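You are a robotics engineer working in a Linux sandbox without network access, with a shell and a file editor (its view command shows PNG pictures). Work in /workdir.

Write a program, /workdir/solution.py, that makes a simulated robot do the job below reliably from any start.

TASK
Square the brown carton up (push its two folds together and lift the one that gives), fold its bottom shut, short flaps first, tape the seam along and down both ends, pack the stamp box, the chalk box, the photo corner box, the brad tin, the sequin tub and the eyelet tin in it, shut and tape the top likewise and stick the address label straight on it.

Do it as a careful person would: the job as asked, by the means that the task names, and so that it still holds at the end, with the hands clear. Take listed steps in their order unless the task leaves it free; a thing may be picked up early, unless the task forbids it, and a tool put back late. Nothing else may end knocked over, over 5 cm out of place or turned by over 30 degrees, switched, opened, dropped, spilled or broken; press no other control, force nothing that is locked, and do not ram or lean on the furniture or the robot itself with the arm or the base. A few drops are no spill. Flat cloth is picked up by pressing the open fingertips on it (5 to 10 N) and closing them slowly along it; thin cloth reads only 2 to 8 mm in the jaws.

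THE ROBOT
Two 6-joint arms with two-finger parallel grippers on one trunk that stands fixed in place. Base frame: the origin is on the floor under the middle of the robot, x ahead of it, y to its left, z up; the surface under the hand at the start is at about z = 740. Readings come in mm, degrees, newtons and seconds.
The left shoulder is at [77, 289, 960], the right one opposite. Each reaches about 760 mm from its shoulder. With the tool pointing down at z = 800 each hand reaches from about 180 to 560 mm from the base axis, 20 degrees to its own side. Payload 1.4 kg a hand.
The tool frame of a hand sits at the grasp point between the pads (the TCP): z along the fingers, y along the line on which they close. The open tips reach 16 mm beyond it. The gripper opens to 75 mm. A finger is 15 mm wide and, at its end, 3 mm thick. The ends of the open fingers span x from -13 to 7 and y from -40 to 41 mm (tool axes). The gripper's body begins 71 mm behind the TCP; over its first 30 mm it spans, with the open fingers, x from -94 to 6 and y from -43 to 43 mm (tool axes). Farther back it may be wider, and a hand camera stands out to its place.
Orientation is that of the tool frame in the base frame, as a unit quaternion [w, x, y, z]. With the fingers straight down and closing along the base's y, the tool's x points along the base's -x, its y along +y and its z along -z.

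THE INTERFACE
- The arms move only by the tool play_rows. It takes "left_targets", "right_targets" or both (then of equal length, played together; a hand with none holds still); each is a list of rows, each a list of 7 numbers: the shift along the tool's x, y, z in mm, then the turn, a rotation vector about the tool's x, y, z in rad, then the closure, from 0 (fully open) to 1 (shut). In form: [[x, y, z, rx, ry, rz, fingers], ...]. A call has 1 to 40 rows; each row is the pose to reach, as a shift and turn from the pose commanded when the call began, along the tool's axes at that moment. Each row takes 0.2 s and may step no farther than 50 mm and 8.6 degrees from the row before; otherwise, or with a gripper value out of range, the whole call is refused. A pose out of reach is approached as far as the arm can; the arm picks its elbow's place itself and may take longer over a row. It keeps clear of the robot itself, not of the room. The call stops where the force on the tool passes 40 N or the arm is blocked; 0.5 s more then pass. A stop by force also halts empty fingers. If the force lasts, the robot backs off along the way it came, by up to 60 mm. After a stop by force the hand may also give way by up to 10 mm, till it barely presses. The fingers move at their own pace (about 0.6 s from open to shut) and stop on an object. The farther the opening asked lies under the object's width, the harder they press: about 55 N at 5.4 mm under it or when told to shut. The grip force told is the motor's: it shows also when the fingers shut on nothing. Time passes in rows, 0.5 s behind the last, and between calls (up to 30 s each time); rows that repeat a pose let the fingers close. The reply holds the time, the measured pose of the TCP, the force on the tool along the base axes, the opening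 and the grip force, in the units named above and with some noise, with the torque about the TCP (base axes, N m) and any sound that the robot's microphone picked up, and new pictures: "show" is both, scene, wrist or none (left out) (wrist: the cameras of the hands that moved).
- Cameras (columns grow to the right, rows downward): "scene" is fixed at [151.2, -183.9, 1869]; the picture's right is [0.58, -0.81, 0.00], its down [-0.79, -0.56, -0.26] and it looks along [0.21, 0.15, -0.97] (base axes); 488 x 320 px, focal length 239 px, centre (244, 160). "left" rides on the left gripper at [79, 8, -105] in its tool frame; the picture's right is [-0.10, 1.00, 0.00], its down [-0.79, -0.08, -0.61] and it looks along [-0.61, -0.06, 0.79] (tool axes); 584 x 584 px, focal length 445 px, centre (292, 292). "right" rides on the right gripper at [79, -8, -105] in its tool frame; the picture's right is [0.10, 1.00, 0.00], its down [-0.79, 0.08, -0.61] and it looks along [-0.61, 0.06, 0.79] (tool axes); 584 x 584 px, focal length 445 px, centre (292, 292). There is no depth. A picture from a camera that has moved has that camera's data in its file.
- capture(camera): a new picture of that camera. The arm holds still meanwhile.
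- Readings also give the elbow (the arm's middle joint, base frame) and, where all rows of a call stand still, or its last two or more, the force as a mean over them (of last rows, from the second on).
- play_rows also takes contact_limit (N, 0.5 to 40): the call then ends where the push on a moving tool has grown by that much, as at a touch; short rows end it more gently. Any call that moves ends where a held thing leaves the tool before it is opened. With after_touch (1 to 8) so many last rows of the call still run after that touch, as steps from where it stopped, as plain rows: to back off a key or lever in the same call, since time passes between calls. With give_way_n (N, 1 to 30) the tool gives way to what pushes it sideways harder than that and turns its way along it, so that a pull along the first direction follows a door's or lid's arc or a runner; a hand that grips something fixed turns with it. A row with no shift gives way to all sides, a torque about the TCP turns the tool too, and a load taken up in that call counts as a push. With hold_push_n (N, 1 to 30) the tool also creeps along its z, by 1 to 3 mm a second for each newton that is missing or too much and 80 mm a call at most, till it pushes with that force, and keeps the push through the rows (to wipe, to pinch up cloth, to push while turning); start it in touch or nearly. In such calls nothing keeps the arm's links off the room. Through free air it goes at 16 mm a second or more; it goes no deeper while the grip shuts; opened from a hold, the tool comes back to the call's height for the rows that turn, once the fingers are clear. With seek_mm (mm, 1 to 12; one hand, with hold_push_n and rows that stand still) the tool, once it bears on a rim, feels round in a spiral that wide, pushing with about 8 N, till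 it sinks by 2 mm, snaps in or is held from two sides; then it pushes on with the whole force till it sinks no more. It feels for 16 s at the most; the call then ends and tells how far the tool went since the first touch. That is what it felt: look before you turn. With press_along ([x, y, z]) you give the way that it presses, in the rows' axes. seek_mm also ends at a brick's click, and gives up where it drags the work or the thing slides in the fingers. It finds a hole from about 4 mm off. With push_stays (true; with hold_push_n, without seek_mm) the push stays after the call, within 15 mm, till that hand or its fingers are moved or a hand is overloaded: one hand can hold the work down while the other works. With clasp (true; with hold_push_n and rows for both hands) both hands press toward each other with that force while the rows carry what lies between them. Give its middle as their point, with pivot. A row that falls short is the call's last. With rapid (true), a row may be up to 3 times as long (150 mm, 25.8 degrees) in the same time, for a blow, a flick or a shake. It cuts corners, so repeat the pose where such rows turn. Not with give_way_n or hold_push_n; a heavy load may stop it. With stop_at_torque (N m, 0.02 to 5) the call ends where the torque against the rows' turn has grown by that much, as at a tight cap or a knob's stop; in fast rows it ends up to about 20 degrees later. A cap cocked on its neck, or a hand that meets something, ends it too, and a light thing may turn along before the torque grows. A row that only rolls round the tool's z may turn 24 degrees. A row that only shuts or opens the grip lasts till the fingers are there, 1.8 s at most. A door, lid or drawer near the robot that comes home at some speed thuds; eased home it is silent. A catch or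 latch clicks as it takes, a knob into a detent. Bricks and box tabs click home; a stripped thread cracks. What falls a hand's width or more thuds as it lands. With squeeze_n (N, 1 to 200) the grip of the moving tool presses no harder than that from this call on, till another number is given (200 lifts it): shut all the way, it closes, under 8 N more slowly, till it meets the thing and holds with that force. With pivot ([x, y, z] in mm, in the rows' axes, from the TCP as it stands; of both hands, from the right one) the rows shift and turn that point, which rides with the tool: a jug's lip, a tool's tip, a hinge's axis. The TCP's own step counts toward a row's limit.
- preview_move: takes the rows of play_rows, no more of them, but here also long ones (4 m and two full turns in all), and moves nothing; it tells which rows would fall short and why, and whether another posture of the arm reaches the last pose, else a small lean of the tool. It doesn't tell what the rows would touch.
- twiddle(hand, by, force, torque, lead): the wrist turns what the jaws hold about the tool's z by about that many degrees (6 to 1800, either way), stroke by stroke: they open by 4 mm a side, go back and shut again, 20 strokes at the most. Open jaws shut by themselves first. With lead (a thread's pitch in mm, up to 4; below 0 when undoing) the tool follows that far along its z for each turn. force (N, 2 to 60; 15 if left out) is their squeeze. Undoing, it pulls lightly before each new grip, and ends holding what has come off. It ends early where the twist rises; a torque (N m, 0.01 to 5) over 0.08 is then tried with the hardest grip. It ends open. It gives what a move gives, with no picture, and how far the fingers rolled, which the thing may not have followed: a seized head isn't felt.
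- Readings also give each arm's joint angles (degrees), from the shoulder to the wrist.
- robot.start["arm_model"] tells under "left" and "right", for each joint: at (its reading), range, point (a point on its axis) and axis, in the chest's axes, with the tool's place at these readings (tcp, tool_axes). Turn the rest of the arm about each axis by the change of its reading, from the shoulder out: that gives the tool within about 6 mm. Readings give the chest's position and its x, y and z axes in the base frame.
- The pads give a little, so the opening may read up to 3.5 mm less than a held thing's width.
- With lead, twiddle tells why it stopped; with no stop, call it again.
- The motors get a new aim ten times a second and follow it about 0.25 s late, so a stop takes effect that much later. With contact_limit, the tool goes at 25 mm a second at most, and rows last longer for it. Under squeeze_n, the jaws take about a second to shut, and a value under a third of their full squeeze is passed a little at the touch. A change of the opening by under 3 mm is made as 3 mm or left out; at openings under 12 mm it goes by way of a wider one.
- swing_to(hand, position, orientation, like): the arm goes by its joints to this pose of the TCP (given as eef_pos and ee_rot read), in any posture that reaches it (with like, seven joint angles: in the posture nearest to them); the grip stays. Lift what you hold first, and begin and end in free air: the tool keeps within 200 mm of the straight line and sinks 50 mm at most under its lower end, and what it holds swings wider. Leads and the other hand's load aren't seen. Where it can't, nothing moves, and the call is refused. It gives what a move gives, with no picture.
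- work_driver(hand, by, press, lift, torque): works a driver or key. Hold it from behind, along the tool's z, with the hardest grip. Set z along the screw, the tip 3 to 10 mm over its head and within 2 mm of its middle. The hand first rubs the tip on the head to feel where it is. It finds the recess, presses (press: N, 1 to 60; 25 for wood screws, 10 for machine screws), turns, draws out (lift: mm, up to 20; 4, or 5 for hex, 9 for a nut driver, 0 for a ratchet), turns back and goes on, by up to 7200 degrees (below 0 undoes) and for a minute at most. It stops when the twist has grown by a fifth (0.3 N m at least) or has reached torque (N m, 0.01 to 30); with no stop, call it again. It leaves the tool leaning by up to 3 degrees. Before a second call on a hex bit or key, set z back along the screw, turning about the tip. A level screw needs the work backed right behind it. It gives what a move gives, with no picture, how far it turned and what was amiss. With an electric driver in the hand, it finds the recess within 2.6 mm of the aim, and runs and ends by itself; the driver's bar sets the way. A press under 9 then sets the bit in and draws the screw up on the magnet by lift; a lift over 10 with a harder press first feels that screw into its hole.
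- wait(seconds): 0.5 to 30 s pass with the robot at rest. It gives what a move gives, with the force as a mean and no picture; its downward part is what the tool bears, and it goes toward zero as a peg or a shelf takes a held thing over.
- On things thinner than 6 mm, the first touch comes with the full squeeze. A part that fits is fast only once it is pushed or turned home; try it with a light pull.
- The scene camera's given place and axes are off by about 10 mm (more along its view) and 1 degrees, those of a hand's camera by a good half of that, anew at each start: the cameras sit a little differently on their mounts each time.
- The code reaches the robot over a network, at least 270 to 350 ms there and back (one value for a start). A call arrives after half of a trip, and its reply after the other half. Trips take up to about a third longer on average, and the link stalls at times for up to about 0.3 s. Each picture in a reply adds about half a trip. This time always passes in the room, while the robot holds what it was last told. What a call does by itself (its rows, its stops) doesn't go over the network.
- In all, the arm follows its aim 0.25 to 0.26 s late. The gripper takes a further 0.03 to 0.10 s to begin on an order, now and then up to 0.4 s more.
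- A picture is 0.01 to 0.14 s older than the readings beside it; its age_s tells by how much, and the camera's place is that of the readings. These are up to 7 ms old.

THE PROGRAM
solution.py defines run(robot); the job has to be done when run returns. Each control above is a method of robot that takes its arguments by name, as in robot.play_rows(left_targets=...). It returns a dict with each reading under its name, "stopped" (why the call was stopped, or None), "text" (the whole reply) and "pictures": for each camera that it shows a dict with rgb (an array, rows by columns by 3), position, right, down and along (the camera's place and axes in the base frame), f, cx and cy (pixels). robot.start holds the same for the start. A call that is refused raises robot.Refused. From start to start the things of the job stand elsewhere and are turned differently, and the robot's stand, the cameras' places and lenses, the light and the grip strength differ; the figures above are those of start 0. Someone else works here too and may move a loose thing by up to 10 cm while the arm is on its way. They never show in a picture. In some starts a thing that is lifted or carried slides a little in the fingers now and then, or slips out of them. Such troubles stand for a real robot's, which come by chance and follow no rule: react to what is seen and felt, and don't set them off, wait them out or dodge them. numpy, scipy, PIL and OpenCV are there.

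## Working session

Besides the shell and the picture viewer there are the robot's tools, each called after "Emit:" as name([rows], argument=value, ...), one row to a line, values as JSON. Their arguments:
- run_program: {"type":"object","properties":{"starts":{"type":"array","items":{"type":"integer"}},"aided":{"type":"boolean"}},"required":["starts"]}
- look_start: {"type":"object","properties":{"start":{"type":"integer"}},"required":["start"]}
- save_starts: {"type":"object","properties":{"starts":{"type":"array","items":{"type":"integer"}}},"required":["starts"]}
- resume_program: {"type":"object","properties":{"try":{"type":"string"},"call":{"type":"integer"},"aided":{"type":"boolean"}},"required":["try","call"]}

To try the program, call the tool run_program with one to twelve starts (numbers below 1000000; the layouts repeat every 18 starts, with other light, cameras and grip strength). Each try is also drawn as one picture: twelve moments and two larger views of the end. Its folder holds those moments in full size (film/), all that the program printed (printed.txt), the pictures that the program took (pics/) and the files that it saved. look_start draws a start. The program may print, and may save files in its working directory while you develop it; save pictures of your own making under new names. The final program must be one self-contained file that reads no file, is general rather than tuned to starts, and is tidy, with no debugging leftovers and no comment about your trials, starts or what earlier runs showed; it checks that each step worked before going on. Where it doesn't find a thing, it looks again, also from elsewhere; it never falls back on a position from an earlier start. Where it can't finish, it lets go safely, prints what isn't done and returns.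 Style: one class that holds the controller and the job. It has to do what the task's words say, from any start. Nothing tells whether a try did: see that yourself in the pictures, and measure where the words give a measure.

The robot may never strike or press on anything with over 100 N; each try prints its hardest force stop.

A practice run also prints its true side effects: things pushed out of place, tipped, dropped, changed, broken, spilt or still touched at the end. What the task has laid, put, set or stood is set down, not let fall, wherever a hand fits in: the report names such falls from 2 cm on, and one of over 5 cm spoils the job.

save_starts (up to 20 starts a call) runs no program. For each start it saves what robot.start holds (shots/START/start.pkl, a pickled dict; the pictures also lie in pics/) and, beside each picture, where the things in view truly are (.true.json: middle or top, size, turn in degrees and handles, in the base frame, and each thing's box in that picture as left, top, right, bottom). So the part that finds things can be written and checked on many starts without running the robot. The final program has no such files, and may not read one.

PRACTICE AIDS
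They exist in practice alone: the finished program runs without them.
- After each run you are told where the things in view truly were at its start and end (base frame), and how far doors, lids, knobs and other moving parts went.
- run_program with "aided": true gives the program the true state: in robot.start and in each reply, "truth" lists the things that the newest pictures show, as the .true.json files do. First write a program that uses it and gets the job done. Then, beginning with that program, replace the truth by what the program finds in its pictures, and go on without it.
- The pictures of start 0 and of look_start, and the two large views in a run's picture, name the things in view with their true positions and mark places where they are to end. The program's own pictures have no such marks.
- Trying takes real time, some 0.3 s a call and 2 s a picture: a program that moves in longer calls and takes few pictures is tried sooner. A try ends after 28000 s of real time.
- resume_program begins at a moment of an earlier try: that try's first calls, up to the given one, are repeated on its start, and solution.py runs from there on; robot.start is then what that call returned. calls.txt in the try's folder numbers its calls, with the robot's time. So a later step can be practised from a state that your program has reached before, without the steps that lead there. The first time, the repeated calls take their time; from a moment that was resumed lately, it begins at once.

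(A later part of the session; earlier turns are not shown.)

```bash
cd /workdir/src; cat a_geometry.py c_things.py
```

```text
"""Erects, packs, tapes and labels a carton with two soft arms."""
from collections import namedtuple
from functools import lru_cache
from itertools import product

import cv2
import numpy as np
from scipy import ndimage
from scipy.spatial.distance import cdist
from scipy.spatial.transform import Rotation

# Lengths are in mm, forces in N and angles in degrees; only the joints' angles are in rad.
HANDS = ("left", "right")
OTHER = {"left": "right", "right": "left"}
SIDE = {"left": 1, "right": -1}
X, Y, Z = np.eye(3)
TABLE = 740.0


def vec(*values):
    return np.array(values, float)


def unit(v):
    return v / np.linalg.norm(v)


def cross(a, b):
    return a[..., [1, 2, 0]] * b[..., [2, 0, 1]] - a[..., [2, 0, 1]] * b[..., [1, 2, 0]]


def sin(degrees):
    return np.sin(np.radians(degrees))


def cos(degrees):
    return np.cos(np.radians(degrees))


def heading(degrees):
    return vec(cos(degrees), sin(degrees), 0)


def wrap(degrees, period=360.0):
    return (degrees + period / 2) % period - period / 2


def turn(axis, degrees=1.0):
    """The rotation about an axis, by the axis' length times the angle."""
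    return cv2.Rodrigues(np.radians(axis * degrees))[0]


def rotvec(R):
    return Rotation.from_matrix(R).as_rotvec()


def angle_between(Ra, Rb):
    return np.degrees(np.linalg.norm(rotvec(Ra @ Rb.T)))


def frame(z, x):
    """Axes with the given z and an x as near as can be to the one given."""
    z = unit(z)
    x = unit(x - z * (x @ z))
    return np.column_stack([x, cross(z, x), z])


def down(yaw=0.0, tilt=0.0, side=0.0):
    """Fingers down, then swung left by side, forward by tilt and turned by yaw."""
    return turn(Z, yaw) @ turn(-Y, tilt) @ turn(X, side) @ np.diag([-1.0, 1.0, -1.0])


def climb(score, start, spread, random, rounds=12, size=30):
    """The best parameters that a shrinking cloud of random tries finds, and their score."""
    best = middle = np.array(start, float)
    top, spread = score(best), np.array(spread, float)
    for _ in range(rounds):
        tries = middle + spread * random.standard_normal((size, len(best)))
        scores = np.array([score(t) for t in tries])
        elite = tries[np.argsort(-scores)[:size // 5]]
        if scores.max() > top:
            best, top = elite[0], scores.max()
        spread = 0.5 * spread + 0.425 * np.sqrt(((elite - middle) ** 2).mean(axis=0))
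        middle = (elite.sum(axis=0) + best) / (len(elite) + 1)
    return best, top


def roomiest(options, rooms, enough=30.0):
    """Of (cost, option) pairs, the option whose least room, up to enough, outweighs its cost most; and that room."""
    best, top, best_room = None, -np.inf, -np.inf
    for cost, option in sorted(options, key=lambda pair: pair[0]):
        least = enough
        for room in rooms(option) if enough - cost > top else ():
            least = min(least, room)
            if least - cost <= top:
                break
        if least - cost > top:
            best, top, best_room = option, least - cost, least
    return best, best_room


def settle(misses, start, leeway, scales):
    """Parameters that shrink the misses, with ever less regard for far ones, each within its leeway of the start."""
    x = start = np.array(start, float)
    stiffness = 1 / np.array(leeway, float) ** 2
    for scale in scales:
        miss = misses(x)
        slopes = np.array([(misses(x + 0.01 * step) - miss) / 0.01 for step in np.eye(len(x))])
        weighted = slopes / (1 + (miss / scale) ** 2) ** 2
        x = x - np.linalg.solve(weighted @ slopes.T + np.diag(stiffness), weighted @ miss + stiffness * (x - start))
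    return x


# ------------------------------------------------------------------------ the arms

# An arm stands on a base with axes of its own, and its joints truly stand off their readings by zero.
# The joints are the base's yaw, three pitches, and the wrist's yaw and roll.
Arm = namedtuple("Arm", "base axes zero")
RATED = {hand: Arm(vec(60, 300 * SIDE[hand], 960), np.eye(3), np.zeros(6)) for hand in HANDS}
SHOULDER_OUT, UPPER_ARM, FOREARM, WRIST_LINK = 20.0, 264.0, vec(245, 60), 74.0
TCP_FROM_WRIST = vec(44, 0, 166.3)
JOINT_RANGE = np.radians([[-148, 148], [-88, 118], [-88, 85], [-88, 88], [-88, 88], [-118, 118]])
TOOL_AT_ZERO = np.column_stack([-Z, Y, X])
FINGERTIP, LOWER_TIP = vec(0, 0, 16), vec(0, -30, 16)


def spin(axis, rad):
    c, s = np.cos(rad), np.sin(rad)
    i, j = (axis + 1) % 3, (axis + 2) % 3
    R = np.eye(3)
    R[i, i] = R[j, j] = c
    R[j, i], R[i, j] = s, -s
    return R


def forward(arm, q):
    """The TCP's position, the tool's axes, and each joint's point and axis."""
    q = q + arm.zero
    R1 = arm.axes @ spin(2, q[0])
    R2, R3, R4 = (R1 @ spin(1, pitch) for pitch in np.cumsum(q[1:4]))
    R5 = R4 @ spin(2, q[4])
    R = R5 @ spin(0, q[5]) @ TOOL_AT_ZERO
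    shoulder = arm.base + R1[:, 0] * SHOULDER_OUT
    elbow = shoulder + R2[:, 2] * UPPER_ARM
    bend = elbow + R3[:, ::2] @ FOREARM
    wrist = bend + R4[:, 0] * WRIST_LINK
    points = np.array([arm.base, shoulder, elbow, bend, wrist, wrist])
    axes = np.array([R1[:, 2], R1[:, 1], R1[:, 1], R1[:, 1], R4[:, 2], R5[:, 0]])
    return wrist + R @ TCP_FROM_WRIST, R, points, axes


def joint_room(q):
    return np.degrees(min((q - JOINT_RANGE[:, 0]).min(), (JOINT_RANGE[:, 1] - q).min()))


def inverse(arm, p, R):
    """Joint angles for a pose, and the room to the nearest limit in degrees (below 0: out of reach)."""
    w = (p - R @ TCP_FROM_WRIST - arm.base) @ arm.axes
    bearing = np.arctan2(w[1], w[0])
    local = spin(2, -bearing) @ arm.axes.T @ R @ TOOL_AT_ZERO.T
    yaw = np.arcsin(min(1.0, max(-1.0, local[1, 0])))
    pitch = (np.arctan2(-local[2, 0], local[0, 0]) + np.pi / 2) % (2 * np.pi) - np.pi / 2
    roll = np.arctan2(-local[1, 2], local[1, 1])
    out = np.hypot(w[0], w[1]) - SHOULDER_OUT - WRIST_LINK * np.cos(pitch)
    up = w[2] + WRIST_LINK * np.sin(pitch)
    fore, span = np.hypot(*FOREARM), np.hypot(out, up)
    bend = np.arccos(min(1.0, max(-1.0, (span ** 2 - UPPER_ARM ** 2 - fore ** 2) / (2 * UPPER_ARM * fore))))
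    shoulder = np.arctan2(out, up) - np.arctan2(fore * np.sin(bend), UPPER_ARM + fore * np.cos(bend))
    elbow = bend - np.arctan2(*FOREARM)
    q = vec(bearing, shoulder, elbow, pitch - shoulder - elbow, yaw, roll) - arm.zero
    return q, min(joint_room(q), (UPPER_ARM + fore - 4 - span) / 2)


def torques(arm, q, point, force):
    """What a force at a point of the tool does to the joints, in N mm."""
    p, R, points, axes = forward(arm, q)
    return (cross(p + R @ point - points, force) * axes).sum(axis=1)


def opening(width):
    """The closure that opens the fingers to a width."""
    return max(0.0, 1 - width / 75)


def tip_at(point, R):
    """The TCP's position that puts the shut fingertips at a point."""
    return point - R @ FINGERTIP


# ---------------------------------------------------------------------- free space

# A solid that the arms keep clear of: its middle, its axes and half of its size along them.
Block = namedtuple("Block", "centre axes half")
ROBOT_BLOCKS = [Block(vec(0, 0, 860), np.eye(3), vec(155, 420, 32)), Block(vec(0, 0, 1300), np.eye(3), vec(45, 45, 500))]
CUBE = np.array(list(product((-1.0, 1.0), repeat=3)))
NO_BALLS = np.zeros((0, 4))


def corners(block):
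    return block.centre + (CUBE * block.half) @ block.axes.T


def stacked(blocks):
    return Block(*(np.array(field) for field in zip(*blocks)))


ROBOT = stacked(ROBOT_BLOCKS)


def moved(balls, p, R):
    return np.column_stack([p + balls[:, :3] @ R.T, balls[:, 3]])


@lru_cache(maxsize=None)
def hand_balls(grip):
    """The gripper as balls (x, y, z, radius) in the tool frame."""
    finger = [(1, 0, 11, 5), (-5, 1, -3, 8), (-4, 2, -22, 10), (-24, 2, -22, 10), (-6, 6, -42, 12),
              (-30, 6, -42, 12), (-52, 7, -48, 11)] + [(x, 16, -62, 9) for x in (-87, -66, -45, -24, -2)]
    balls = [(x, side * (37.5 * (1 - grip) + out), z, r) for side in (-1, 1) for x, out, z, r in finger]
    balls += [(x, y, -78, 15) for x in (-8, -44, -80) for y in (-28, 0, 28)] + [(-80, 0, -103, 15)]
    balls += [(-44, 0, z, 30) for z in (-105, -135, -166)] + [(x, 0, -123, 8) for x in (5, 25, 45, 65)]
    return np.array(balls + [(86, 8, -118, 15), (86, -8, -118, 15)], float)


def arm_balls(arm, q, tool_balls):
    """Balls in the base frame that stand for an arm and what its tool carries."""
    p, R, points, axes = forward(arm, q)
    _, shoulder, elbow, bend, wrist, _ = points
    fore = bend - elbow
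    knee = elbow + FOREARM[1] * (FOREARM[1] * fore + FOREARM[0] * cross(fore, axes[2])) / (fore @ fore)
    centres = np.vstack([wrist + 40 * axes[4], wrist + 75 * axes[4], (wrist + bend) / 2,
                         knee + np.outer(np.arange(7) / 6, bend - knee),
                         shoulder + np.outer((0.4, 0.6, 0.8, 1.0), elbow - shoulder)])
    return np.vstack([moved(tool_balls, p, R), np.column_stack([centres, [31] * 2 + [35] * 12])])


def gap_to_blocks(balls, blocks):
    """The least distance between the balls and the stacked blocks; below 0 where they overlap."""
    out = np.abs((balls[:, :3] - blocks.centre[:, None]) @ blocks.axes) - blocks.half[:, None]
    distance = np.sqrt((np.maximum(out, 0) ** 2).sum(axis=2)) + np.minimum(out.max(axis=2), 0)
    return (distance - balls[:, 3]).min()


def gap_between(a, b):
    return (cdist(a[:, :3], b[:, :3]) - a[:, 3:] - b[:, 3]).min()


def find_way(start, goal, gap, random, margin=22.0):
    """Joint angles that lead from start to goal with room to spare, by two trees that grow together."""
    reach = np.array([450.0, 450, 350, 250, 200, 110])
    ends = [(q, gap(q) - 2) for q in (start, goal)]

    def span(a, b):
        return np.linalg.norm((a - b) * reach, axis=-1)

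    def advance(a, b):
        """The farthest free place on the straight way from a to b."""
        count = int(span(a, b) / 14) + 1
        for i in range(1, count + 1):
            q = a + (b - a) * i / count
            if gap(q) < min([margin] + [room + 0.2 * span(q, end) for end, room in ends]):
                return a + (b - a) * (i - 1) / count
        return b

    if advance(start, goal) is goal:
        return [start, goal]
    trees = [[[start]], [[goal]]]
    for attempt in range(1500):
        spread = random.uniform(0.05, 0.7)
        target = start + (goal - start) * random.choice([0, random.random(), 1]) + random.normal(0, spread, 6)
        target = np.clip(target, JOINT_RANGE[:, 0] + 0.08, JOINT_RANGE[:, 1] - 0.08)
        target[2] = max(target[2], -1.0)
        branches = []
        for tree in trees[::1 if attempt % 2 else -1]:
            branch = tree[np.argmin(span(np.array([b[-1] for b in tree]), target))]
            wanted, target = target, advance(branch[-1], target)
            branches.append(branch + [target])
            if span(branch[-1], target) > 1:
                tree.append(branches[-1])
        if target is wanted:
            first, second = branches[::1 if attempt % 2 else -1]
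            way = first + second[-2::-1]
            for _ in range(60):
                i = random.integers(len(way) - 2)
                k = random.integers(i + 1, len(way) - 1)
                a, b = (way[n] + random.random() * (way[n + 1] - way[n]) for n in (i, k))
                if advance(a, b) is b:
                    way = way[:i + 1] + [a, b] + way[k + 1:]
            short = [start]
            while len(way) > 1:
                way = way[next((k for k in range(len(way) - 1, 1, -1) if advance(way[0], way[k]) is way[k]), 1):]
                short.append(way[0])
            return short
    return None


# -------------------------------------------------------------------------- things

def cuboid(*spans):
    return np.array(list(product(*spans)), float)


def drum(x, y, radius, low, high):
    return np.array([vec(x, y, z) + radius * heading(a) for a in range(0, 360, 15) for z in (low, high)])


def placed(parts, x, y, yaw=0.0, z=0.0):
    R = turn(Z, yaw)
    return [part @ R.T + [x, y, z] for part in parts]


# Colours: the least and the most strength of the tint, and its direction with a tolerance.
COLOURS = {"mat": (26, 120, 200, 20), "wood": (12, 29, 300, 28), "card": (30.5, 50, 303, 13), "tape": (50, 190, 301, 11),
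           "blue": (35, 190, 127, 20), "purple": (35, 190, 60, 18), "lime": (45, 190, 235, 13), "pink": (30, 90, 19, 13),
           "orange": (66, 190, 303, 9), "yellow": (62, 190, 283, 8), "red": (60, 190, 350, 14)}
MAT_TINT = vec(-56, -20.5)
MAT_TOP, MAT_HALF = 741.0, vec(159.5, 219.7)
EDGE_BEFORE_MAT, WALL_BESIDE_MAT = 190.0, 580.0

# An item's slot lies along and across the carton's seam. The hand that brings it there faces that way along the seam,
# with that tilt, and holds it so far behind its middle.
Item = namedtuple("Item", "colour size slot facing tilt behind")
ITEMS = {"stamp box": Item("blue", vec(78, 46, 30), (-66, 40), 180, 28, 20),
         "chalk box": Item("purple", vec(72, 50, 22), (-68, -26), 180, 28, 20),
         "photo corner box": Item("lime", vec(62, 40, 34), (6, -26), 0, 8, 0),
         "brad tin": Item("orange", vec(52, 52, 24), (66, 40), 0, 40, 0),
         "sequin tub": Item("pink", vec(44, 44, 38), (6, 40), 0, 8, 0),
         "eyelet tin": Item("yellow", vec(48, 48, 30), (68, -30), 0, 42, 0)}


def is_round(name):
    return ITEMS[name].size[0] == ITEMS[name].size[1]


def item_balls(name):
    half = ITEMS[name].size / 2 - 6
    rim = [half[0] * heading(a)[:2] for a in range(0, 360, 30)] if is_round(name) else cuboid((-1, 0, 1), (-1, 1)) * half[:2]
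    return np.array([(x, y, z, 6) for x, y in rim for z in (-half[2], half[2])])


# The tape gun's own frame has its origin in the handle's middle; it lies on its side, with x toward the roller.
GUN_HEIGHT = TABLE + 29
ROLL, ROLLER, GUN_MIDDLE = vec(130, 27, 0), vec(235, -32.5, 0), vec(93.5, 18, 0)
GUN_PARTS = [cuboid((-59, 69), (-10, 10), (-15, 15)), drum(*ROLL[:2], 54, -25, 25)]
GUN_BALLS = np.array([(x, 0, 0, 20) for x in (-45, -15, 15, 45)]
                     + [(*(ROLL + 30 * heading(a))[:2], z, 27) for a in range(0, 360, 45) for z in (-8, 8)]
                     + [(x, y, z, r) for x, y, r in ((235, -32.5, 14), (222, -15, 11), (205, -12, 18)) for z in (-17, 0, 17)])
GUN_WEIGHT = (4.5, vec(90, 12, 0))

LABEL_HALF, FEEDER_HALF = vec(57, 38), vec(59, 60, 37.5)
LABEL_HEIGHT, FEEDER_BEHIND_LABEL = TABLE + 75, 26.0
LEAFLET_LEAN, LEAFLET_HALF = 25.0, vec(30, 210, 146)

# The carton: where its middle is, which way its seam runs, how it is tipped (a rotation), the angle between
# its walls, and by how much the flaps at its upper and at its lower end are folded in.
Carton = namedtuple("Carton", "x y yaw tipped skew upper lower")
STANDING, ON_SIDE, ON_END = np.eye(3), turn(X, 90), turn(Y, 90)
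OPEN, SHUT, FLAT_SKEW = np.zeros(4), np.full(4, 90.0), 2.0
WALL_OUT, HINGE_UP, FLAP = vec(112, 82, 112, 82), vec(47, 51, 47, 51), 80.0


def panels(box):
    """A carton's walls and flaps as blocks. Its sides count from the seam's far end to the left; even ones are short."""
    lean = 80 * heading(box.skew)
    folds = np.array([110 * X - lean, 110 * X + lean, -110 * X + lean, -110 * X - lean])
    spans = np.roll(folds, -1, axis=0) - folds
    blocks = {}
    for side, half in enumerate((80, 110, 80, 110)):
        along = spans[side] / (2 * half)
        out = vec(along[1], -along[0], 0)
        middle = folds[side] + half * along + 2 * out
        blocks[f"wall {side}"] = Block(middle, np.array([out, along, Z]).T, vec(2, half, HINGE_UP[side]))
        for name, up, angle in (("upper", Z, box.upper[side]), ("lower", -Z, box.lower[side])):
            c, s = cos(angle), sin(angle)
            axes = np.array([c * out + s * up, along, c * up - s * out]).T
            blocks[f"{name} {side}"] = Block(middle + HINGE_UP[side] * up + FLAP / 2 * axes[:, 2], axes, vec(2, half - 4, FLAP / 2))
    R = turn(Z, box.yaw) @ box.tipped
    depth = max(np.abs(R[2] @ b.axes) @ b.half - R[2] @ b.centre for b in blocks.values())
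    middle = vec(box.x, box.y, MAT_TOP + depth)
    return {"box " + name: Block(middle + R @ b.centre, R @ b.axes, b.half) for name, b in blocks.items()}


def carton_parts(box):
    """The carton's outline as convex parts."""
    points = {name: corners(block) for name, block in panels(box).items()}
    body = [name for name in points if "wall" in name or getattr(box, name.split()[1])[int(name[-1])] > 89]
    return [np.vstack([points.pop(name) for name in body])] + list(points.values())


def middle_of(box):
    blocks = panels(box)
    return (blocks["box wall 0"].centre + blocks["box wall 2"].centre) / 2


def yaw_of(block):
    return np.degrees(np.arctan2(block.axes[1, 0], block.axes[0, 0]))


def leaflet_block(x, y, yaw):
    axes = turn(Z, yaw) @ turn(Y, LEAFLET_LEAN)
    return Block(vec(x, y, TABLE) + axes @ (LEAFLET_HALF * [1, 0, 1]), axes, LEAFLET_HALF)


def gun_block(x, y, yaw):
    return Block(vec(x, y, GUN_HEIGHT) + turn(Z, yaw) @ GUN_MIDDLE, turn(Z, yaw), vec(154, 63, 29))


def gun_place(block):
    return vec(*(block.centre - block.axes @ GUN_MIDDLE)[:2], yaw_of(block))


def footprint_balls(block):
    """Points along the rim of a block that lies flat, at the height of the table."""
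    rim = [(a, b, 0) for a, b in cuboid(np.linspace(-1, 1, 9), np.linspace(-1, 1, 9)) if max(abs(a), abs(b)) == 1]
    return np.array([(x, y, TABLE + 10, 0) for x, y, _ in block.centre + (rim * block.half) @ block.axes.T])
```

```bash
cd /workdir/src; cat b_sight.py d_motion.py
```

```text
# --------------------------------------------------------------------------- sight

# A hand camera's picture, with the arm's joint angles, the lens (f, cx, cy), the other arm as balls and its colours.
View = namedtuple("View", "hand q rgb lens other masks")


def rays_of(view, pixels):
    """Unit rays in the camera's axes through pixels (column, row)."""
    f, cx, cy = view.lens
    rays = np.column_stack([(pixels - [cx - 0.5, cy - 0.5]) / f, np.ones(len(pixels))])
    return rays / np.linalg.norm(rays, axis=1)[:, None]


def outside(rays, eye, parts):
    """The angle (rad) by which each ray from the eye passes outside of the convex parts; below 0 where it hits one."""
    least = np.ones(len(rays))
    for part in parts:
        seen = part - eye
        seen /= np.linalg.norm(seen, axis=1)[:, None]
        x, y, z = middle = seen.mean(axis=0)
        flat = seen @ [[y, x * z], [-x, y * z], [0, -x * x - y * y]] / np.maximum(seen @ middle, 0.02)[:, None]
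        ring = cv2.convexHull(flat.astype(np.float32), returnPoints=False)[:, 0]
        normals = cross(seen[np.roll(ring, -1)], seen[ring])
        normals /= np.linalg.norm(normals, axis=1)[:, None] + 1e-12
        least = np.minimum(least, (normals @ rays.T).max(axis=0))
    return least


def tints(rgb):
    """Red and blue against green, in hundredths of a logarithm, and the brightness of the strongest channel."""
    smooth = cv2.GaussianBlur(rgb.astype(np.float32), (0, 0), 1.2) + 0.5
    red, blue = (100 * np.log(smooth[..., c] / smooth[..., 1]) for c in (0, 2))
    return red, blue, smooth.max(axis=2)


def border(rgb, mask, clear, count, random):
    """Pixels on a mask's border, each moved to where the colour changes fastest."""
    v, u = np.nonzero(mask & ~ndimage.binary_erosion(mask) & ndimage.binary_erosion(clear, iterations=5))
    some = random.permutation(len(u))[:count]
    u, v = u[some], v[some]
    soft = cv2.GaussianBlur(mask.astype(np.float32), (0, 0), 2.5)
    normals = np.column_stack([soft[v, u - 1] - soft[v, u + 1], soft[v - 1, u] - soft[v + 1, u]])
    normals /= np.linalg.norm(normals, axis=1)[:, None] + 1e-9
    steps = np.arange(-3, 4.6, 0.5)
    line = [v[:, None] + steps * normals[:, 1:], u[:, None] + steps * normals[:, :1]]
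    smooth = cv2.GaussianBlur(rgb.astype(np.float32), (0, 0), 0.9)
    colours = np.stack([ndimage.map_coordinates(smooth[..., c], line, order=1) for c in range(3)])
    change = np.linalg.norm(colours[..., 2:] - colours[..., :-2], axis=0)
    weight = np.maximum(change - 0.6 * change.max(axis=1, keepdims=True), 1e-9)
    return np.column_stack([u, v]) + (weight @ steps[1:-1] / weight.sum(axis=1))[:, None] * normals


def rectangle_round(points):
    """The middle and the yaw, within 45 degrees of the base's axes, of the smallest rectangle round most of the points."""
    if len(points) < 100:
        raise Trouble("the mat or the carton on it is not in sight")
    spans = {yaw: np.percentile(points @ turn(Z, yaw)[:2, :2], [2, 98], axis=0) for yaw in range(-44, 45, 2)}
    yaw = min(spans, key=lambda yaw: np.prod(np.ptp(spans[yaw], axis=0)))
    return vec(*turn(Z, yaw)[:2, :2] @ spans[yaw].mean(axis=0), yaw)


# Postures of the right arm, mirrored for the left, and poses (x, y, z, yaw, tilt) over the table's ends.
SURVEY_POSTURES = [(9, 21, 1, 69, 19, -86), (32, 15, 13, 35, -7, -94), (-4, 3, 45, 51, 62, 22), (53, 22, -8, 66, 12, 108),
                   (72, 30, -2, 77, -47, -5)]
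SURVEY_SIDES = [(440, 300, 1010, 15, 22), (380, 330, 980, 0, 0), (250, 350, 965, 0, -8)]
OPEN_FINGERTIPS = np.array([(5.2, -39, 14.5), (5.2, 39, 14.5)])
# The size of an arm's errors: six joints' zeros, the base's shift and lean, the camera's shift and turn.
USUAL_ERRORS = (0.4, 0.4, 0.4, 1.8, 1.5, 2.1, 0.9, 0.7, 0.7, 0.15, 0.35, 2.5, 3.7, 6.6, 0.3, 0.3, 0.3)


def arm_with_errors(hand, errors):
    """An arm whose joints' zeros are off, though hardly its TCP in the middle of its reach."""
    arm, middle = RATED[hand]._replace(zero=np.radians(errors[:6])), np.radians([0, 30, -10, 68, 0, 0])
    shift = forward(RATED[hand], middle)[0] - forward(arm, middle)[0] + vec(-1.4, 0, -1.4) + errors[6:9]
    return Arm(arm.base + shift, turn(vec(errors[9], errors[10] - 0.9, 0)), arm.zero)


# ---------------------------------------------------------------------- the joints

# A joint comes to rest behind its command, and yields to a load in its servo and in its gear (N mm per rad).
FRICTION_LAG = np.radians([0.28, 0.05, 1.05, 1.2, 1.0, 0.85])
DROOP = np.radians([0.0, -0.17, -0.18, 0.0, 0.0, 0.0])
BACKLASH = np.radians([0.12, 0.1, 0.04, 0.19, 0.2, 0.13])
SERVO_STIFFNESS = vec(80, 80, 80, 10, 10, 10) * 1000
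GEAR_STIFFNESS = vec(570, 570, 570, 130, 130, 130) * 1000
LONGEST_LEAD = 62.0
NO_PUSH = np.zeros(3)

# What a hand is told: the TCP's place and axes, the closure, and the force that it is to exert.
Aim = namedtuple("Aim", "p R grip push", defaults=(None,) * 4)
# What a hand holds, in the tool frame: the thing's own origin and axes, its balls, its weight and where that acts.
Held = namedtuple("Held", "name width origin axes balls weight centre")
NOTHING = Held(None, 0.0, np.zeros(3), np.eye(3), NO_BALLS, 0.0, np.zeros(3))


def lag_limit(q):
    """How far a command leads a moving joint; the shoulder's friction grows with the arm's reach."""
    lever = 5.4 * UPPER_ARM * np.sin(q[1]) + 3.7 * (FOREARM @ [np.cos(q[1] + q[2]), np.sin(q[1] + q[2])] + 20)
    return FRICTION_LAG + BACKLASH + np.radians([0, abs(lever) / 1000, 0, 0, 0, 0])


class Trouble(Exception):
    """A step of the job has failed."""


class Job:
    """The controller of both arms and the steps of the job."""

    def __init__(self, robot):
        self.robot = robot
        self.reading = dict(robot.start)
        self.random = np.random.default_rng(0)
        self.arm = dict(RATED)
        self.command = {hand: self.joints(hand) for hand in HANDS}
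        self.lag = {hand: np.zeros(6) for hand in HANDS}
        self.trim = {hand: np.zeros(6) for hand in HANDS}
        self.held = {hand: NOTHING for hand in HANDS}
        self.contact = {hand: FINGERTIP for hand in HANDS}
        self.aim = {hand: Aim(*self.pose(hand), 0.0, NO_PUSH) for hand in HANDS}
        self.blocks = {"table": Block(vec(500, 0, TABLE - 100), np.eye(3), vec(900, 1500, 100))}
        self.mount, self.blind, self.cast = {}, {}, {}
        self.doubts = []
        self.mat = self.box = self.gun_home = self.label = None

    # ---------------------------------------------------------------- readings

    def read_pose(self, hand):
        w, x, y, z = self.reading[hand + "_ee_rot"]
        return vec(*self.reading[hand + "_eef_pos"]), Rotation.from_quat([x, y, z, w]).as_matrix()

    def joints(self, hand):
        """The motors' angles; the tool's pose tells them more finely than their own readings."""
        q = inverse(RATED[hand], *self.read_pose(hand))[0]
        told = np.array(self.reading[hand + "_joint angles"])[[0, 1, 3, 4, 5, 6]] - [0, 0, 90, 0, 90, 0]
        told = np.radians(told * ([-1, 1, 1, 1, 1, -1] if hand == "left" else [1, 1, 1, 1, -1, 1]))
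        return q if np.abs(q - told).max() < 0.004 else told

    def flex(self, hand, q):
        """How far the links sag behind the motors under their own weight and a held thing's."""
        weight, centre = self.held[hand][-2:]
        own = torques(RATED[hand], q, vec(-20, 0, -90), -8 * Z) * [0, 0, 0, 1, 1, 1] + [0, 9000 * np.sin(q[1]), 0, 0, 0, 0]
        return (own + torques(RATED[hand], q, centre, -weight * Z)) / GEAR_STIFFNESS

    def links(self, hand):
        q = self.joints(hand)
        return q + self.flex(hand, q) - BACKLASH * np.clip(self.lag[hand] / lag_limit(q), -1, 1)

    def pose(self, hand):
        """Where the tool truly is, as far as the calibration tells."""
        return forward(self.arm[hand], self.links(hand))[:2]

    def touch_point(self, hand):
        p, R = self.pose(hand)
        return p + R @ self.contact[hand]

    def miss(self, hand):
        """From where the tool's point of contact is aimed to where it is."""
        aim = self.aim[hand]
        return self.touch_point(hand) - aim.p - aim.R @ self.contact[hand]

    def width(self, hand):
        return self.reading[hand + "_width"]

    def heard(self, sound):
        return any(sound in line for line in self.reading["text"].splitlines() if line.startswith("heard"))

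    def note(self, reply):
        self.reading.update(reply)
        return reply

    def pause(self, seconds):
        for _ in range(int(np.ceil(seconds / 30))):
            self.note(self.robot.wait(seconds=min(seconds, 30)))

    # ------------------------------------------------------------------ motion

    def lead(self, hand, q, lag, push):
        """The command that brings the links to q against their friction, the held load and a push."""
        arm, (weight, centre) = self.arm[hand], self.held[hand][-2:]
        p, _, points, axes = forward(arm, q)
        shifts = np.linspace(1, 0, 21)[:, None] * torques(arm, q, self.contact[hand], push) / SERVO_STIFFNESS
        length = np.linalg.norm((lag + shifts) @ cross(axes, p - points), axis=1)
        give = shifts[np.argmax(length < LONGEST_LEAD + 3.3 * np.linalg.norm(push))]
        bear = torques(arm, q, centre, weight * Z) / SERVO_STIFFNESS
        return q - self.flex(hand, q) + lag + DROOP + self.trim[hand] + bear + give

    def anchor(self, hand):
        """Takes the place where a free hand has come to rest as its aim, so that the next move makes up for the miss."""
        q = self.links(hand)
        self.aim[hand] = Aim(*self.pose(hand), *self.aim[hand][2:])
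        miss = self.command[hand] - self.lead(hand, q, self.lag[hand], self.aim[hand].push)
        self.trim[hand] = np.clip(self.trim[hand] + miss, -0.03, 0.03)

    def adopt(self, hand, command):
        self.command[hand] = command
        self.lag[hand] = np.clip(command - self.joints(hand), -lag_limit(command), lag_limit(command))
        self.trim[hand] = np.zeros(6)
        self.aim[hand] = Aim(*self.pose(hand), self.aim[hand].grip, NO_PUSH)

    def commands(self, hand, path):
        """The command, the lag and the aim of each row of a path, after those of the present."""
        arm, lag = self.arm[hand], self.lag[hand]
        rows, before = [(self.command[hand], lag, self.aim[hand])], inverse(arm, *self.aim[hand][:2])[0]
        for aim in path:
            q, room = inverse(arm, aim.p, aim.R)
            if room < -2 or gap_to_blocks(arm_balls(arm, q, hand_balls(aim.grip)), ROBOT) < 0:
                raise Trouble(f"the {hand} hand cannot reach {np.round(aim.p)}")
            lag = np.clip(lag + 5 * (q - before), -lag_limit(q), lag_limit(q))
            rows.append((np.clip(self.lead(hand, q, lag, aim.push), *(JOINT_RANGE + [0.01, -0.01]).T), lag, aim))
            before = q
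        return rows

    @staticmethod
    def split_long_rows(rows):
        split = {hand: own[:1] for hand, own in rows.items()}
        for i in range(1, len(next(iter(rows.values())))):
            parts = 1
            for hand, own in rows.items():
                (pa, Ra), (pb, Rb) = (forward(RATED[hand], own[k][0])[:2] for k in (i - 1, i))
                parts = max(parts, int(max(np.linalg.norm(pb - pa) / 47, angle_between(Ra, Rb) / 8.1)) + 1)
            for (hand, own), k in product(rows.items(), range(1, parts + 1)):
                split[hand].append((own[i - 1][0] + (own[i][0] - own[i - 1][0]) * k / parts, *own[i][1:]))
        return split

    def play(self, paths, **options):
        """Plays aims, one a row, leading each joint by its friction and its load."""
        rows = self.split_long_rows({hand: self.commands(hand, path) for hand, path in paths.items()})
        for first in range(1, len(next(iter(rows.values()))), 40):
            targets = {}
            for hand, own in rows.items():
                p0, R0 = forward(RATED[hand], self.command[hand])[:2]
                poses = [(*forward(RATED[hand], command)[:2], aim.grip) for command, _, aim in own[first:first + 40]]
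                targets[hand + "_targets"] = [[*(p - p0) @ R0, *rotvec(R0.T @ R), grip] for p, R, grip in poses]
            try:
                reply = self.note(self.robot.play_rows(**targets, **options))
            except self.robot.Refused as refusal:
                raise Trouble(f"a move was refused ({refusal})")
            stop = reply["stopped"] or "out of reach" in reply["text"] and "a pose was out of reach"
            for hand, own in rows.items():
                played = own[first - 1:first + 40]
                self.command[hand], self.lag[hand], self.aim[hand] = played[-1]
                if stop:
                    self.recover_command(hand, played)
            if stop:
                for hand in HANDS if "now the measured one" in reply["text"] else ():
                    self.adopt(hand, self.joints(hand))
                raise Trouble(f"a move was stopped ({stop})")

    def recover_command(self, hand, played):
        """After a stop the command lies on the rows' line, as far along as the tool got."""
        here = self.read_pose(hand)

        def distance(row):
            p, R = forward(RATED[hand], row[0])[:2]
            return np.hypot(np.linalg.norm(p - here[0]), angle_between(R, here[1]))
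        line = [(a[0] + part * (b[0] - a[0]), b[2]) for a, b in zip(played, played[1:]) for part in np.linspace(0, 1, 25)]
        command, self.aim[hand] = min(line, key=distance)
        self.adopt(hand, command)

    def move(self, ways, speed=150.0, rest=1, arcs=False, exact=False, **options):
        """Moves each hand through its waypoints (the fields of Aim; None keeps a value), all hands together.

        The way between two waypoints is straight, or with arcs straight in the joints' angles.
        With exact, the hands begin in free air and make up for what they have missed so far.
        """
        for hand in ways if exact else ():
            self.anchor(hand)
        now, paths = {hand: self.aim[hand] for hand in ways}, {hand: [] for hand in ways}
        for i in range(max(len(way) for way in ways.values())):
            goal, steps = {}, 1
            for hand, way in ways.items():
                a = now[hand]
                b = goal[hand] = Aim(*(old if new is None else new for old, new in zip(a, Aim(*way[min(i, len(way) - 1)]))))
                length = max(np.linalg.norm(b.p - a.p), 5 * angle_between(b.R, a.R) * min(1.0, speed / 100))
                steps = max(steps, int(np.ceil(max(length / (0.2 * speed), np.linalg.norm(b.push - a.push) / 3))))
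            for hand in ways:
                a, b, arm = now[hand], goal[hand], self.arm[hand]
                qa, qb, twist = inverse(arm, a.p, a.R)[0], inverse(arm, b.p, b.R)[0], np.degrees(rotvec(b.R @ a.R.T))
                for part in np.arange(1, steps + 1) / steps:
                    straight = a.p + part * (b.p - a.p), turn(twist, part) @ a.R
                    pose = forward(arm, qa + part * (qb - qa))[:2] if arcs and part < 1 else straight
                    paths[hand].append(Aim(*pose, b.grip, a.push + part * (b.push - a.push)))
            now = goal
        self.play({hand: path + path[-1:] * rest for hand, path in paths.items()}, **options)

    def go(self, hand, *waypoints, **options):
        self.move({hand: waypoints}, **options)

    def both(self, *stages, **options):
        """Moves the hands together through stages, each of which holds the left one's aim and the right one's."""
        self.move(dict(zip(HANDS, zip(*stages))), **options)

    def grip(self, hand, closure, **options):
        self.go(hand, Aim(grip=closure), rest=5, **options)

    # -------------------------------------------------------------- free space

    def body(self, hand):
        aim = self.aim[hand]
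        tool = np.vstack([hand_balls(aim.grip), self.held[hand].balls])
        return arm_balls(self.arm[hand], inverse(self.arm[hand], aim.p, aim.R)[0], tool)

    def obstacles(self, ignore=()):
        return stacked([block for name, block in self.blocks.items() if not name.startswith(ignore)] + ROBOT_BLOCKS)

    def gauge(self, hand, grip, ignore=(), alone=False):
        """A function of a hand's joint angles that tells how clear it is of all things and, unless alone, of the other arm."""
        own, theirs = np.vstack([hand_balls(grip), self.held[hand].balls]), self.body(OTHER[hand])
        blocks = self.obstacles(ignore)

        def gap(q):
            balls = arm_balls(self.arm[hand], q, own)
            return min(gap_to_blocks(balls, blocks), np.inf if alone else gap_between(balls, theirs) - 15)
        return gap

    def room(self, hand, grip, ignore=(), alone=False):
        """A function of a hand's pose that tells the room around it; below 0 where it touches or is out of reach."""
        gap = self.gauge(hand, grip, ignore, alone)

        def room(p, R, *_):
            q, reach = inverse(self.arm[hand], p, R)
            return min(gap(q), 3 * reach) if reach > 0 else 3 * reach - 10
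        return room

    def travel(self, hand, p, R, grip=None, speed=200.0):
        """Takes a hand through free air to a pose, round whatever is in the way; its fingers open only there."""
        arm, now = self.arm[hand], self.aim[hand]
        grip = now.grip if grip is None else grip
        start, (goal, reach) = inverse(arm, now.p, now.R)[0], inverse(arm, p, R)
        if reach < 0:
            raise Trouble(f"the {hand} hand cannot reach {np.round(p)}")
        way = find_way(start, goal, self.gauge(hand, now.grip), self.random)
        if way is None:
            raise Trouble(f"the {hand} hand finds no way to {np.round(p)}")
        self.trim[hand] = np.zeros(6)
        waypoints = [Aim(*forward(arm, q)[:2], max(grip, now.grip), NO_PUSH) for q in way[1:]]
        self.go(hand, *waypoints, Aim(grip=grip), speed=speed, rest=4 if grip < now.grip else 2, arcs=True)
```

```bash
cd /workdir/src; cat e_look.py f_find.py
```

```text
    # ------------------------------------------------------------------- sight

    def snap(self, hand):
        picture = self.note(self.robot.capture(camera=hand))["pictures"][hand]
        if hand not in self.mount:
            p, R = self.read_pose(hand)
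            axes = np.column_stack([picture["right"], picture["down"], picture["along"]])
            self.mount[hand] = (np.array(picture["position"]) - p) @ R, R.T @ axes
        lens = picture["f"], picture["cx"], picture["cy"]
        return View(hand, self.links(hand), np.asarray(picture["rgb"]), lens, self.body(OTHER[hand]), {})

    def camera(self, view):
        p, R = forward(self.arm[view.hand], view.q)[:2]
        offset, axes = self.mount[view.hand]
        return p + R @ offset, R @ axes

    def face(self, hand, target, distance, azimuth, elevation):
        """Points a hand's camera at a target, as nearly from the wished direction as the room allows."""
        room, offset = self.room(hand, 0.0), self.mount[hand][0]

        def pose(x):
            ray = turn(Z, x[0]) @ vec(cos(x[1]), 0, -sin(x[1]))
            R = turn(ray, x[3]) @ down(x[0], 61 - x[1])
            return target - x[2] * ray - R @ offset, R

        def score(x):
            return min(room(*pose(x)), 35) - 0.3 * np.hypot(x[0] - azimuth, x[1] - elevation) - 0.05 * np.hypot(x[2] - distance, x[3])
        best = climb(score, (azimuth, elevation, distance, 0), (20, 15, 30, 30), self.random, 15)[0]
        self.travel(hand, *pose(best), 0.0)

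    def look(self, hand, *sight):
        self.face(hand, *sight)
        return self.snap(hand)

    def mask(self, view, colours):
        """The pixels of a view that have one of the colours."""
        if not view.masks:
            red, blue, bright = tints(view.rgb)
            red, blue = red - self.cast[view.hand][0], blue - self.cast[view.hand][1]
            strength, direction = np.hypot(red, blue), np.degrees(np.arctan2(blue, red))
            for name, (least, most, way, tolerance) in COLOURS.items():
                view.masks[name] = (strength > least) & (strength < most) & (np.abs(wrap(direction - way)) < tolerance) & (bright > 25)
            lit = np.percentile(bright[~self.blind[view.hand]], 75)
            view.masks["paper"] = (strength < 9) & (bright > 0.68 * lit)
            view.masks["slate"] = (strength < 14) & (bright < 0.48 * lit)
            view.masks["glare"] = view.rgb.min(axis=2) > 247
        return np.any([view.masks[name] for name in colours], axis=0)

    def unhidden(self, view, rays, ignore):
        """Which rays of a view meet neither the robot nor a known thing other than those to ignore."""
        eye = self.camera(view)[0]
        blocks = [b for name, b in self.blocks.items() if not name.startswith(ignore + ("table", "wall"))] + ROBOT_BLOCKS[:1]
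        balls = view.other[:, :3] - eye
        distance = np.linalg.norm(balls, axis=1)
        past_arm = rays @ balls.T < np.sqrt(np.maximum(distance ** 2 - (view.other[:, 3] + 8) ** 2, 0))
        return (outside(rays, eye, [corners(block) for block in blocks]) > 0.004) & (past_arm.all(axis=1) | ("arm" in ignore))

    def footprint(self, views, colours, height, ignore):
        """Where the pixels of some colours lie if they are at a height, and the area that each stands for."""
        points, areas = [], []
        for view in views:
            eye, axes = self.camera(view)
            pixels = np.argwhere((self.mask(view, colours) & ~self.blind[view.hand])[::3, ::3])[:, ::-1] * 3.0
            rays = rays_of(view, pixels) @ axes.T
            rays = rays[(rays[:, 2] < -0.3) & self.unhidden(view, rays, ignore)]
            distance = (height - eye[2]) / rays[:, 2]
            points.append((eye + rays * distance[:, None])[:, :2])
            areas.append((3 * distance / view.lens[0]) ** 2)
        return np.vstack(points), np.concatenate(areas)

    def spot(self, views, colours, height, size, ignore):
        """The place on the table where the views show most of some colours within a patch of that size."""
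        points, areas = self.footprint(views, colours, height, ignore)
        cells = np.arange(self.mat[0] - EDGE_BEFORE_MAT - 10, 850, 8.0), np.arange(self.mat[1] - WALL_BESIDE_MAT, 900, 8.0)
        votes = ndimage.gaussian_filter(np.histogram2d(*points.T, cells, weights=areas)[0], size / 24, mode="constant")
        return vec(*(edges[i] + 4 for edges, i in zip(cells, np.unravel_index(np.argmax(votes), votes.shape))))

    def evidence(self, view, parts, leeway, colours, ignore):
        """Rays round some parts with how much each speaks for the thing, and rays along the border of its colours."""
        eye, axes = self.camera(view)
        mask = ndimage.binary_opening(ndimage.binary_closing(self.mask(view, colours), iterations=2))
        grid = np.argwhere(~self.blind[view.hand][::3, ::3])[:, ::-1] * 3
        slack = leeway / np.linalg.norm(np.vstack(parts).mean(axis=0) - eye)

        def nearby(pixels):
            rays = rays_of(view, pixels) @ axes.T
            keep = outside(rays, eye, [np.vstack(parts)]) < slack
            keep[keep] = self.unhidden(view, rays[keep], ignore)
            return pixels[keep], rays[keep]
        pixels, rays = nearby(grid)
        some = self.random.permutation(len(rays))[:2000]
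        u, v = pixels[some].T
        bare = self.mask(view, [name for name in ("wood", "mat") if name not in colours])
        votes = np.where(self.mask(view, ["glare"])[v, u], 0, np.where(mask[v, u], 1, np.where(bare[v, u], -1, -0.2)))
        edge = nearby(border(view.rgb, mask, ~self.blind[view.hand], 1500, self.random))[1][:300]
        return eye, rays[some], votes * np.sqrt(len(rays) / max(len(some), 1)), edge

    def fit(self, views, shape, starts, spread, colours, ignore, leeway=25.0):
        """Fits the outline of a shape, a function from parameters to convex parts, to the views.

        Gives the parameters, and how well the outline and the colours agree, from 0 to 1.
        """
        seen = [self.evidence(view, shape(starts[0]), leeway + 2 * spread[0], colours, ignore) for view in views]
        seen = sorted(seen, key=lambda sight: -np.maximum(sight[2], 0).sum())[:5]

        def overlap(x):
            parts, strangeness = shape(x), (((x - np.array(starts)) / spread) ** 2).sum(axis=1).min()
            return sum(votes @ np.clip(0.5 - 100 * outside(rays, eye, parts), 0, 1) for eye, rays, votes, _ in seen) - strangeness

        def misses(x):
            parts = shape(x)
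            return np.concatenate([445 * outside(edge, eye, parts) for eye, _, _, edge in seen])
        best = max((climb(overlap, start, spread, self.random, 4 + 2 * len(spread), 25) for start in starts), key=lambda found: found[1])[0]
        best = settle(misses, best, np.array(spread) / 10, (4, 3, 2, 1.5, 1.5))
        beyond = np.concatenate([outside(rays, eye, shape(best)) * np.linalg.norm(shape(best)[0][0] - eye) for eye, rays, _, _ in seen])
        votes = np.concatenate([sight[2] for sight in seen])
        right, wrong = votes[(votes > 0) & (beyond < 1)], votes[np.where(votes > 0, (beyond > 1) & (beyond < leeway), beyond < -1)]
        return best, right.sum() / (right.sum() + np.abs(wrong).sum() + 20)

    # ------------------------------------------------------------- calibration

    def survey(self):
        """Views of the whole table from postures that turn every joint, with the hands high above it."""
        self.blocks["unknown near"] = Block(vec(500, 0, 800), np.eye(3), vec(400, 900, 60))
        self.blocks["unknown far"] = Block(vec(750, 0, 900), np.eye(3), vec(200, 900, 150))
        outer, inner = sorted(HANDS, key=lambda hand: -SIDE[hand] * self.aim[hand].p[1])
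        views = []
        self.rest(outer)
        for hand in (inner, outer):
            postures = np.radians(SURVEY_POSTURES) * ([-1, 1, 1, 1, -1, -1] if hand == "left" else 1)
            poses = [forward(RATED[hand], q)[:2] for q in postures]
            poses += [(vec(x, SIDE[hand] * y, z), down(SIDE[hand] * yaw, tilt)) for x, y, z, yaw, tilt in SURVEY_SIDES]
            for pose in poses:
                self.travel(hand, *pose, 0.0)
                views.append(self.snap(hand))
        del self.blocks["unknown near"], self.blocks["unknown far"]
        return views

    def rest(self, hand):
        place = vec(260, SIDE[hand] * 340, 965)
        if not self.held[hand].name and np.linalg.norm(self.aim[hand].p - place) > 15:
            self.travel(hand, place, down(0, -5))

    def meet_camera(self, hand, views):
        """Learns a camera's colour cast and what its gripper hides; gives the rays to the open fingertips."""
        red, blue, bright = np.array([tints(view.rgb) for view in views]).transpose(1, 0, 2, 3)
        green = (red < -35) & (blue < -5) & (bright > 50)
        if green.sum() < 5000:
            raise Trouble("the cutting mat is not in sight")
        self.cast[hand] = vec(np.median(red[green]), np.median(blue[green])) - MAT_TINT
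        peak = np.sort(bright, axis=0)[-2]
        patches = ndimage.label(ndimage.binary_opening(peak < 0.56 * np.median(peak[:200])))[0]
        gripper = np.isin(patches, patches[-60:][patches[-60:] > 0])
        self.blind[hand] = ndimage.binary_dilation(gripper, iterations=3)
        tips = []
        for first in (90, 292):
            v, u = np.nonzero(gripper[:, first:first + 202])
            tips.append((first + u[v < v.min() + 5].mean(), v[v < v.min() + 5].mean()))
        return rays_of(views[0], np.array(tips))

    def calibrate(self, views):
        """Finds the errors of both arms and cameras, with the places of the mat and the flat carton, from the mat's outline."""
        tips = {hand: self.meet_camera(hand, [view for view in views if view.hand == hand]) for hand in HANDS}
        mounts, edges = dict(self.mount), []
        for view in views:
            green = ndimage.binary_opening(ndimage.binary_closing(self.mask(view, ["mat"]), iterations=3), iterations=2)
            lit = green & (view.rgb[..., 1] > 0.62 * np.median(view.rgb[green, 1] if green.any() else 0))
            clear = ndimage.binary_dilation(lit, iterations=7) & ~self.blind[view.hand]
            edges.append(rays_of(view, border(view.rgb, green, clear, 150, self.random)))
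        mat = rectangle_round(self.footprint(views, ["mat"], MAT_TOP, ())[0])
        card = self.footprint(views, ["card"], MAT_TOP + 10, ())[0]
        flat = rectangle_round(card[np.linalg.norm(card - mat[:2], axis=1) < 260]) - [0, 0, 90]
        flat_parts = carton_parts(Carton(0, 0, 0, ON_SIDE, FLAT_SKEW, OPEN, OPEN))
        flat_parts = [flat_parts[0]] + [np.vstack(flat_parts[i:i + 2]) for i in (1, 3, 5, 7)]

        def misses(x):
            found = []
            for hand, errors in zip(HANDS, x[6:].reshape(2, -1)):
                self.arm[hand] = arm_with_errors(hand, errors[:11])
                offset, axes = self.mount[hand] = mounts[hand][0] + mounts[hand][1] @ errors[11:14], mounts[hand][1] @ turn(errors[14:])
                seen = (OPEN_FINGERTIPS - offset) @ axes
                found += [110 * (seen / np.linalg.norm(seen, axis=1)[:, None] - tips[hand])[:, :2].ravel()] * 16
            under, over = placed([cuboid(*np.outer(MAT_HALF, (-1, 1)), (TABLE, MAT_TOP))], *x[:3]), placed(flat_parts, *x[3:6])
            for view, edge in zip(views, edges):
                eye, axes = self.camera(view)
                rays = edge @ axes.T
                found.append(445 * np.maximum(outside(rays, eye, under), -outside(rays, eye, over)))
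            return np.concatenate(found)
        leeway = np.r_[99, 99, 5, 99, 99, 30, np.tile(USUAL_ERRORS, 2)] / 2.5
        best = settle(misses, np.r_[mat, flat, np.zeros(34)], leeway, (80, 60, 40, 25, 15, 10, 6, 4, 3, 2, 1.5, 1.5))
        agreement = np.mean(np.abs(misses(best)) < 2)
        if agreement < 0.65:
            self.arm, self.mount = dict(RATED), mounts
            raise Trouble("the views of the mat do not agree")
        for hand in HANDS:
            self.anchor(hand)
        self.mat = best[:3]
        self.blocks["wall"] = Block(vec(500, self.mat[1] - WALL_BESIDE_MAT - 100, 1000), np.eye(3), vec(900, 100, 900))
        self.set_box(Carton(*best[3:6], ON_SIDE, FLAT_SKEW, OPEN, OPEN))

    def set_box(self, box):
        self.box = box
        self.blocks.update(panels(box))

    # ---------------------------------------------------------- finding things

    def find_leaflet(self, views):
        face = lambda place: [corners(leaflet_block(*place))[:4]]
        place, quality = self.fit(views, face, [(self.mat[0] + 240, self.mat[1], 0)], (35, 40, 8), ["paper"], ("leaflet",))
        self.blocks["leaflet"] = leaflet_block(*place)
        return quality > 0.5

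    def find_gun(self, views):
        colours, ignore = ["red", "tape"], ("gun",)
        roll = self.spot(views, ["red"], GUN_HEIGHT + 25, 75, ignore)
        shape = lambda at: placed([part - ROLL for part in GUN_PARTS], *at, GUN_HEIGHT)
        (x, y, yaw), quality = self.fit(views, shape, [(*roll, yaw) for yaw in (0, 90, 180, 270)], (25, 25, 30), colours, ignore, 130)
        if quality > 0.5:
            self.blocks["gun"] = gun_block(*(vec(x, y, 0) - turn(Z, yaw) @ ROLL)[:2], yaw)
        return quality > 0.5

    def find_item(self, name, views, floor=TABLE):
        colour, size = ITEMS[name][:2]
        x, y = self.spot(views, [colour], floor + size[2] / 2, size[0], (name,))
        if is_round(name):
            solid, starts, spread = drum(0, 0, size[0] / 2, 0, size[2]), [(x, y)], (12, 12)
        else:
            solid, starts, spread = cuboid(*np.outer(size[:2], (-0.5, 0.5)), (0, size[2])), [(x, y, a) for a in (0, 60, 120)], (12, 12, 20)
        place, quality = self.fit(views, lambda at: placed([solid], *at, z=floor), starts, spread, [colour], (name,))
        if quality > 0.55:
            self.blocks[name] = Block(vec(*place[:2], floor + size[2] / 2), turn(Z, 0 if is_round(name) else place[2]), size / 2)
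        return quality > 0.55

    def find_label(self, views):
        """Finds the feeder, and on it the label, whose free end points toward the robot."""
        ignore = ("feeder",)
        x, y = self.spot(views, ["slate"], TABLE + 45, 120, ignore)
        solid = cuboid(*np.outer(FEEDER_HALF[:2], (-1, 1)), (TABLE, LABEL_HEIGHT))
        (x, y, yaw), quality = self.fit(views, lambda at: placed([solid], *at), [(x, y, 0), (x, y, 45)], (20, 20, 15), ["slate"], ignore)
        if quality < 0.5:
            return False
        yaw = wrap(yaw, 90)
        self.blocks["feeder"] = Block(vec(x, y, TABLE + FEEDER_HALF[2]), turn(Z, yaw), FEEDER_HALF)
        sheet = cuboid(*np.outer(LABEL_HALF, (-1, 1)), (LABEL_HEIGHT,))
        start = vec(*(vec(x, y, 0) - FEEDER_BEHIND_LABEL * heading(yaw))[:2], yaw)
        place, quality = self.fit(views, lambda at: placed([sheet], *at), [start], (4, 4, 3), ["paper"], ignore, 8)
        self.label = place if quality > 0.5 else None
        return quality > 0.5

    def find(self, name, views):
        finders = {"leaflet": self.find_leaflet, "gun": self.find_gun, "feeder": self.find_label}
        return finders[name](views) if name in finders else self.find_item(name, views)

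    def search(self, name):
        """Looks for a thing where it was last seen, and then all over the table."""
        places = [vec(x, y, TABLE) for y in (-350, 400, 0) for x in (300, 550)]
        if name in self.blocks:
            last = self.blocks[name].centre
            places = [last] + sorted(places, key=lambda place: np.linalg.norm(place - last))
        for place in places:
            hand = min(HANDS, key=lambda hand: (bool(self.held[hand].name), -SIDE[hand] * place[1]))
            bearing = np.degrees(np.arctan2(*(place - self.arm[hand].base)[1::-1]))
            if self.find(name, [self.look(hand, place, 330, bearing + swing, 60) for swing in (-25, 25)]):
                return
        raise Trouble(f"the {name} is not found")

    def find_things(self):
        views = self.survey()
        self.calibrate(views)
        for name in [name for name in ("leaflet", "feeder", "gun", *ITEMS) if not self.find(name, views)]:
            self.search(name)
        self.gun_home = gun_place(self.blocks["gun"])

    def fit_box(self, views, guess, widely):
        """The carton that fits the views best, starting from a guess, and how well it does."""
        stands = guess.tipped[2, 2] > 0.5
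        start, spread = [guess.x, guess.y, guess.yaw, guess.skew], [12, 12, 4, 5]
        if stands and min(guess.upper) < 89:
            start, spread = start + list(guess.upper), spread + [8 if angle else 1.5 for angle in guess.upper]

        def box(x):
            return guess._replace(x=x[0], y=x[1], yaw=x[2], skew=x[3], upper=np.where(guess.upper, x[4:], 0) if len(x) > 4 else guess.upper)
        starts = [start]
        if widely:
            middle = self.spot(views, ["card"], middle_of(guess)[2], 250, ("box",))
            starts, spread = [[*middle, guess.yaw + a, *start[3:]] for a in (0, -45, 45)], 3 * np.array(spread)
        best, quality = self.fit(views, lambda x: carton_parts(box(x)), starts, spread, ["card", "tape"], ("box", *ITEMS))
        return box(best), quality

    def inspect(self, *guesses):
        """Looks at the carton from both sides, and if need be from more; it is as it was, or like one of the guesses."""
        guesses, views = guesses or (self.box,), []
        hands = [hand for hand in HANDS if not self.held[hand].name]
        for azimuth, elevation in ((50, 55), (15, 50), (85, 50)):
            for hand in hands:
                self.face(hand, middle_of(guesses[0]), 430, -SIDE[hand] * azimuth, elevation)
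            views += [self.snap(hand) for hand in hands]
            for widely in (False, True) if len(views) > 1 else ():
                box, quality = max((self.fit_box(views, guess, widely) for guess in guesses), key=lambda found: found[1])
                if quality > 0.9:
                    return self.set_box(box)
        raise Trouble("the carton is not as it should be")
```

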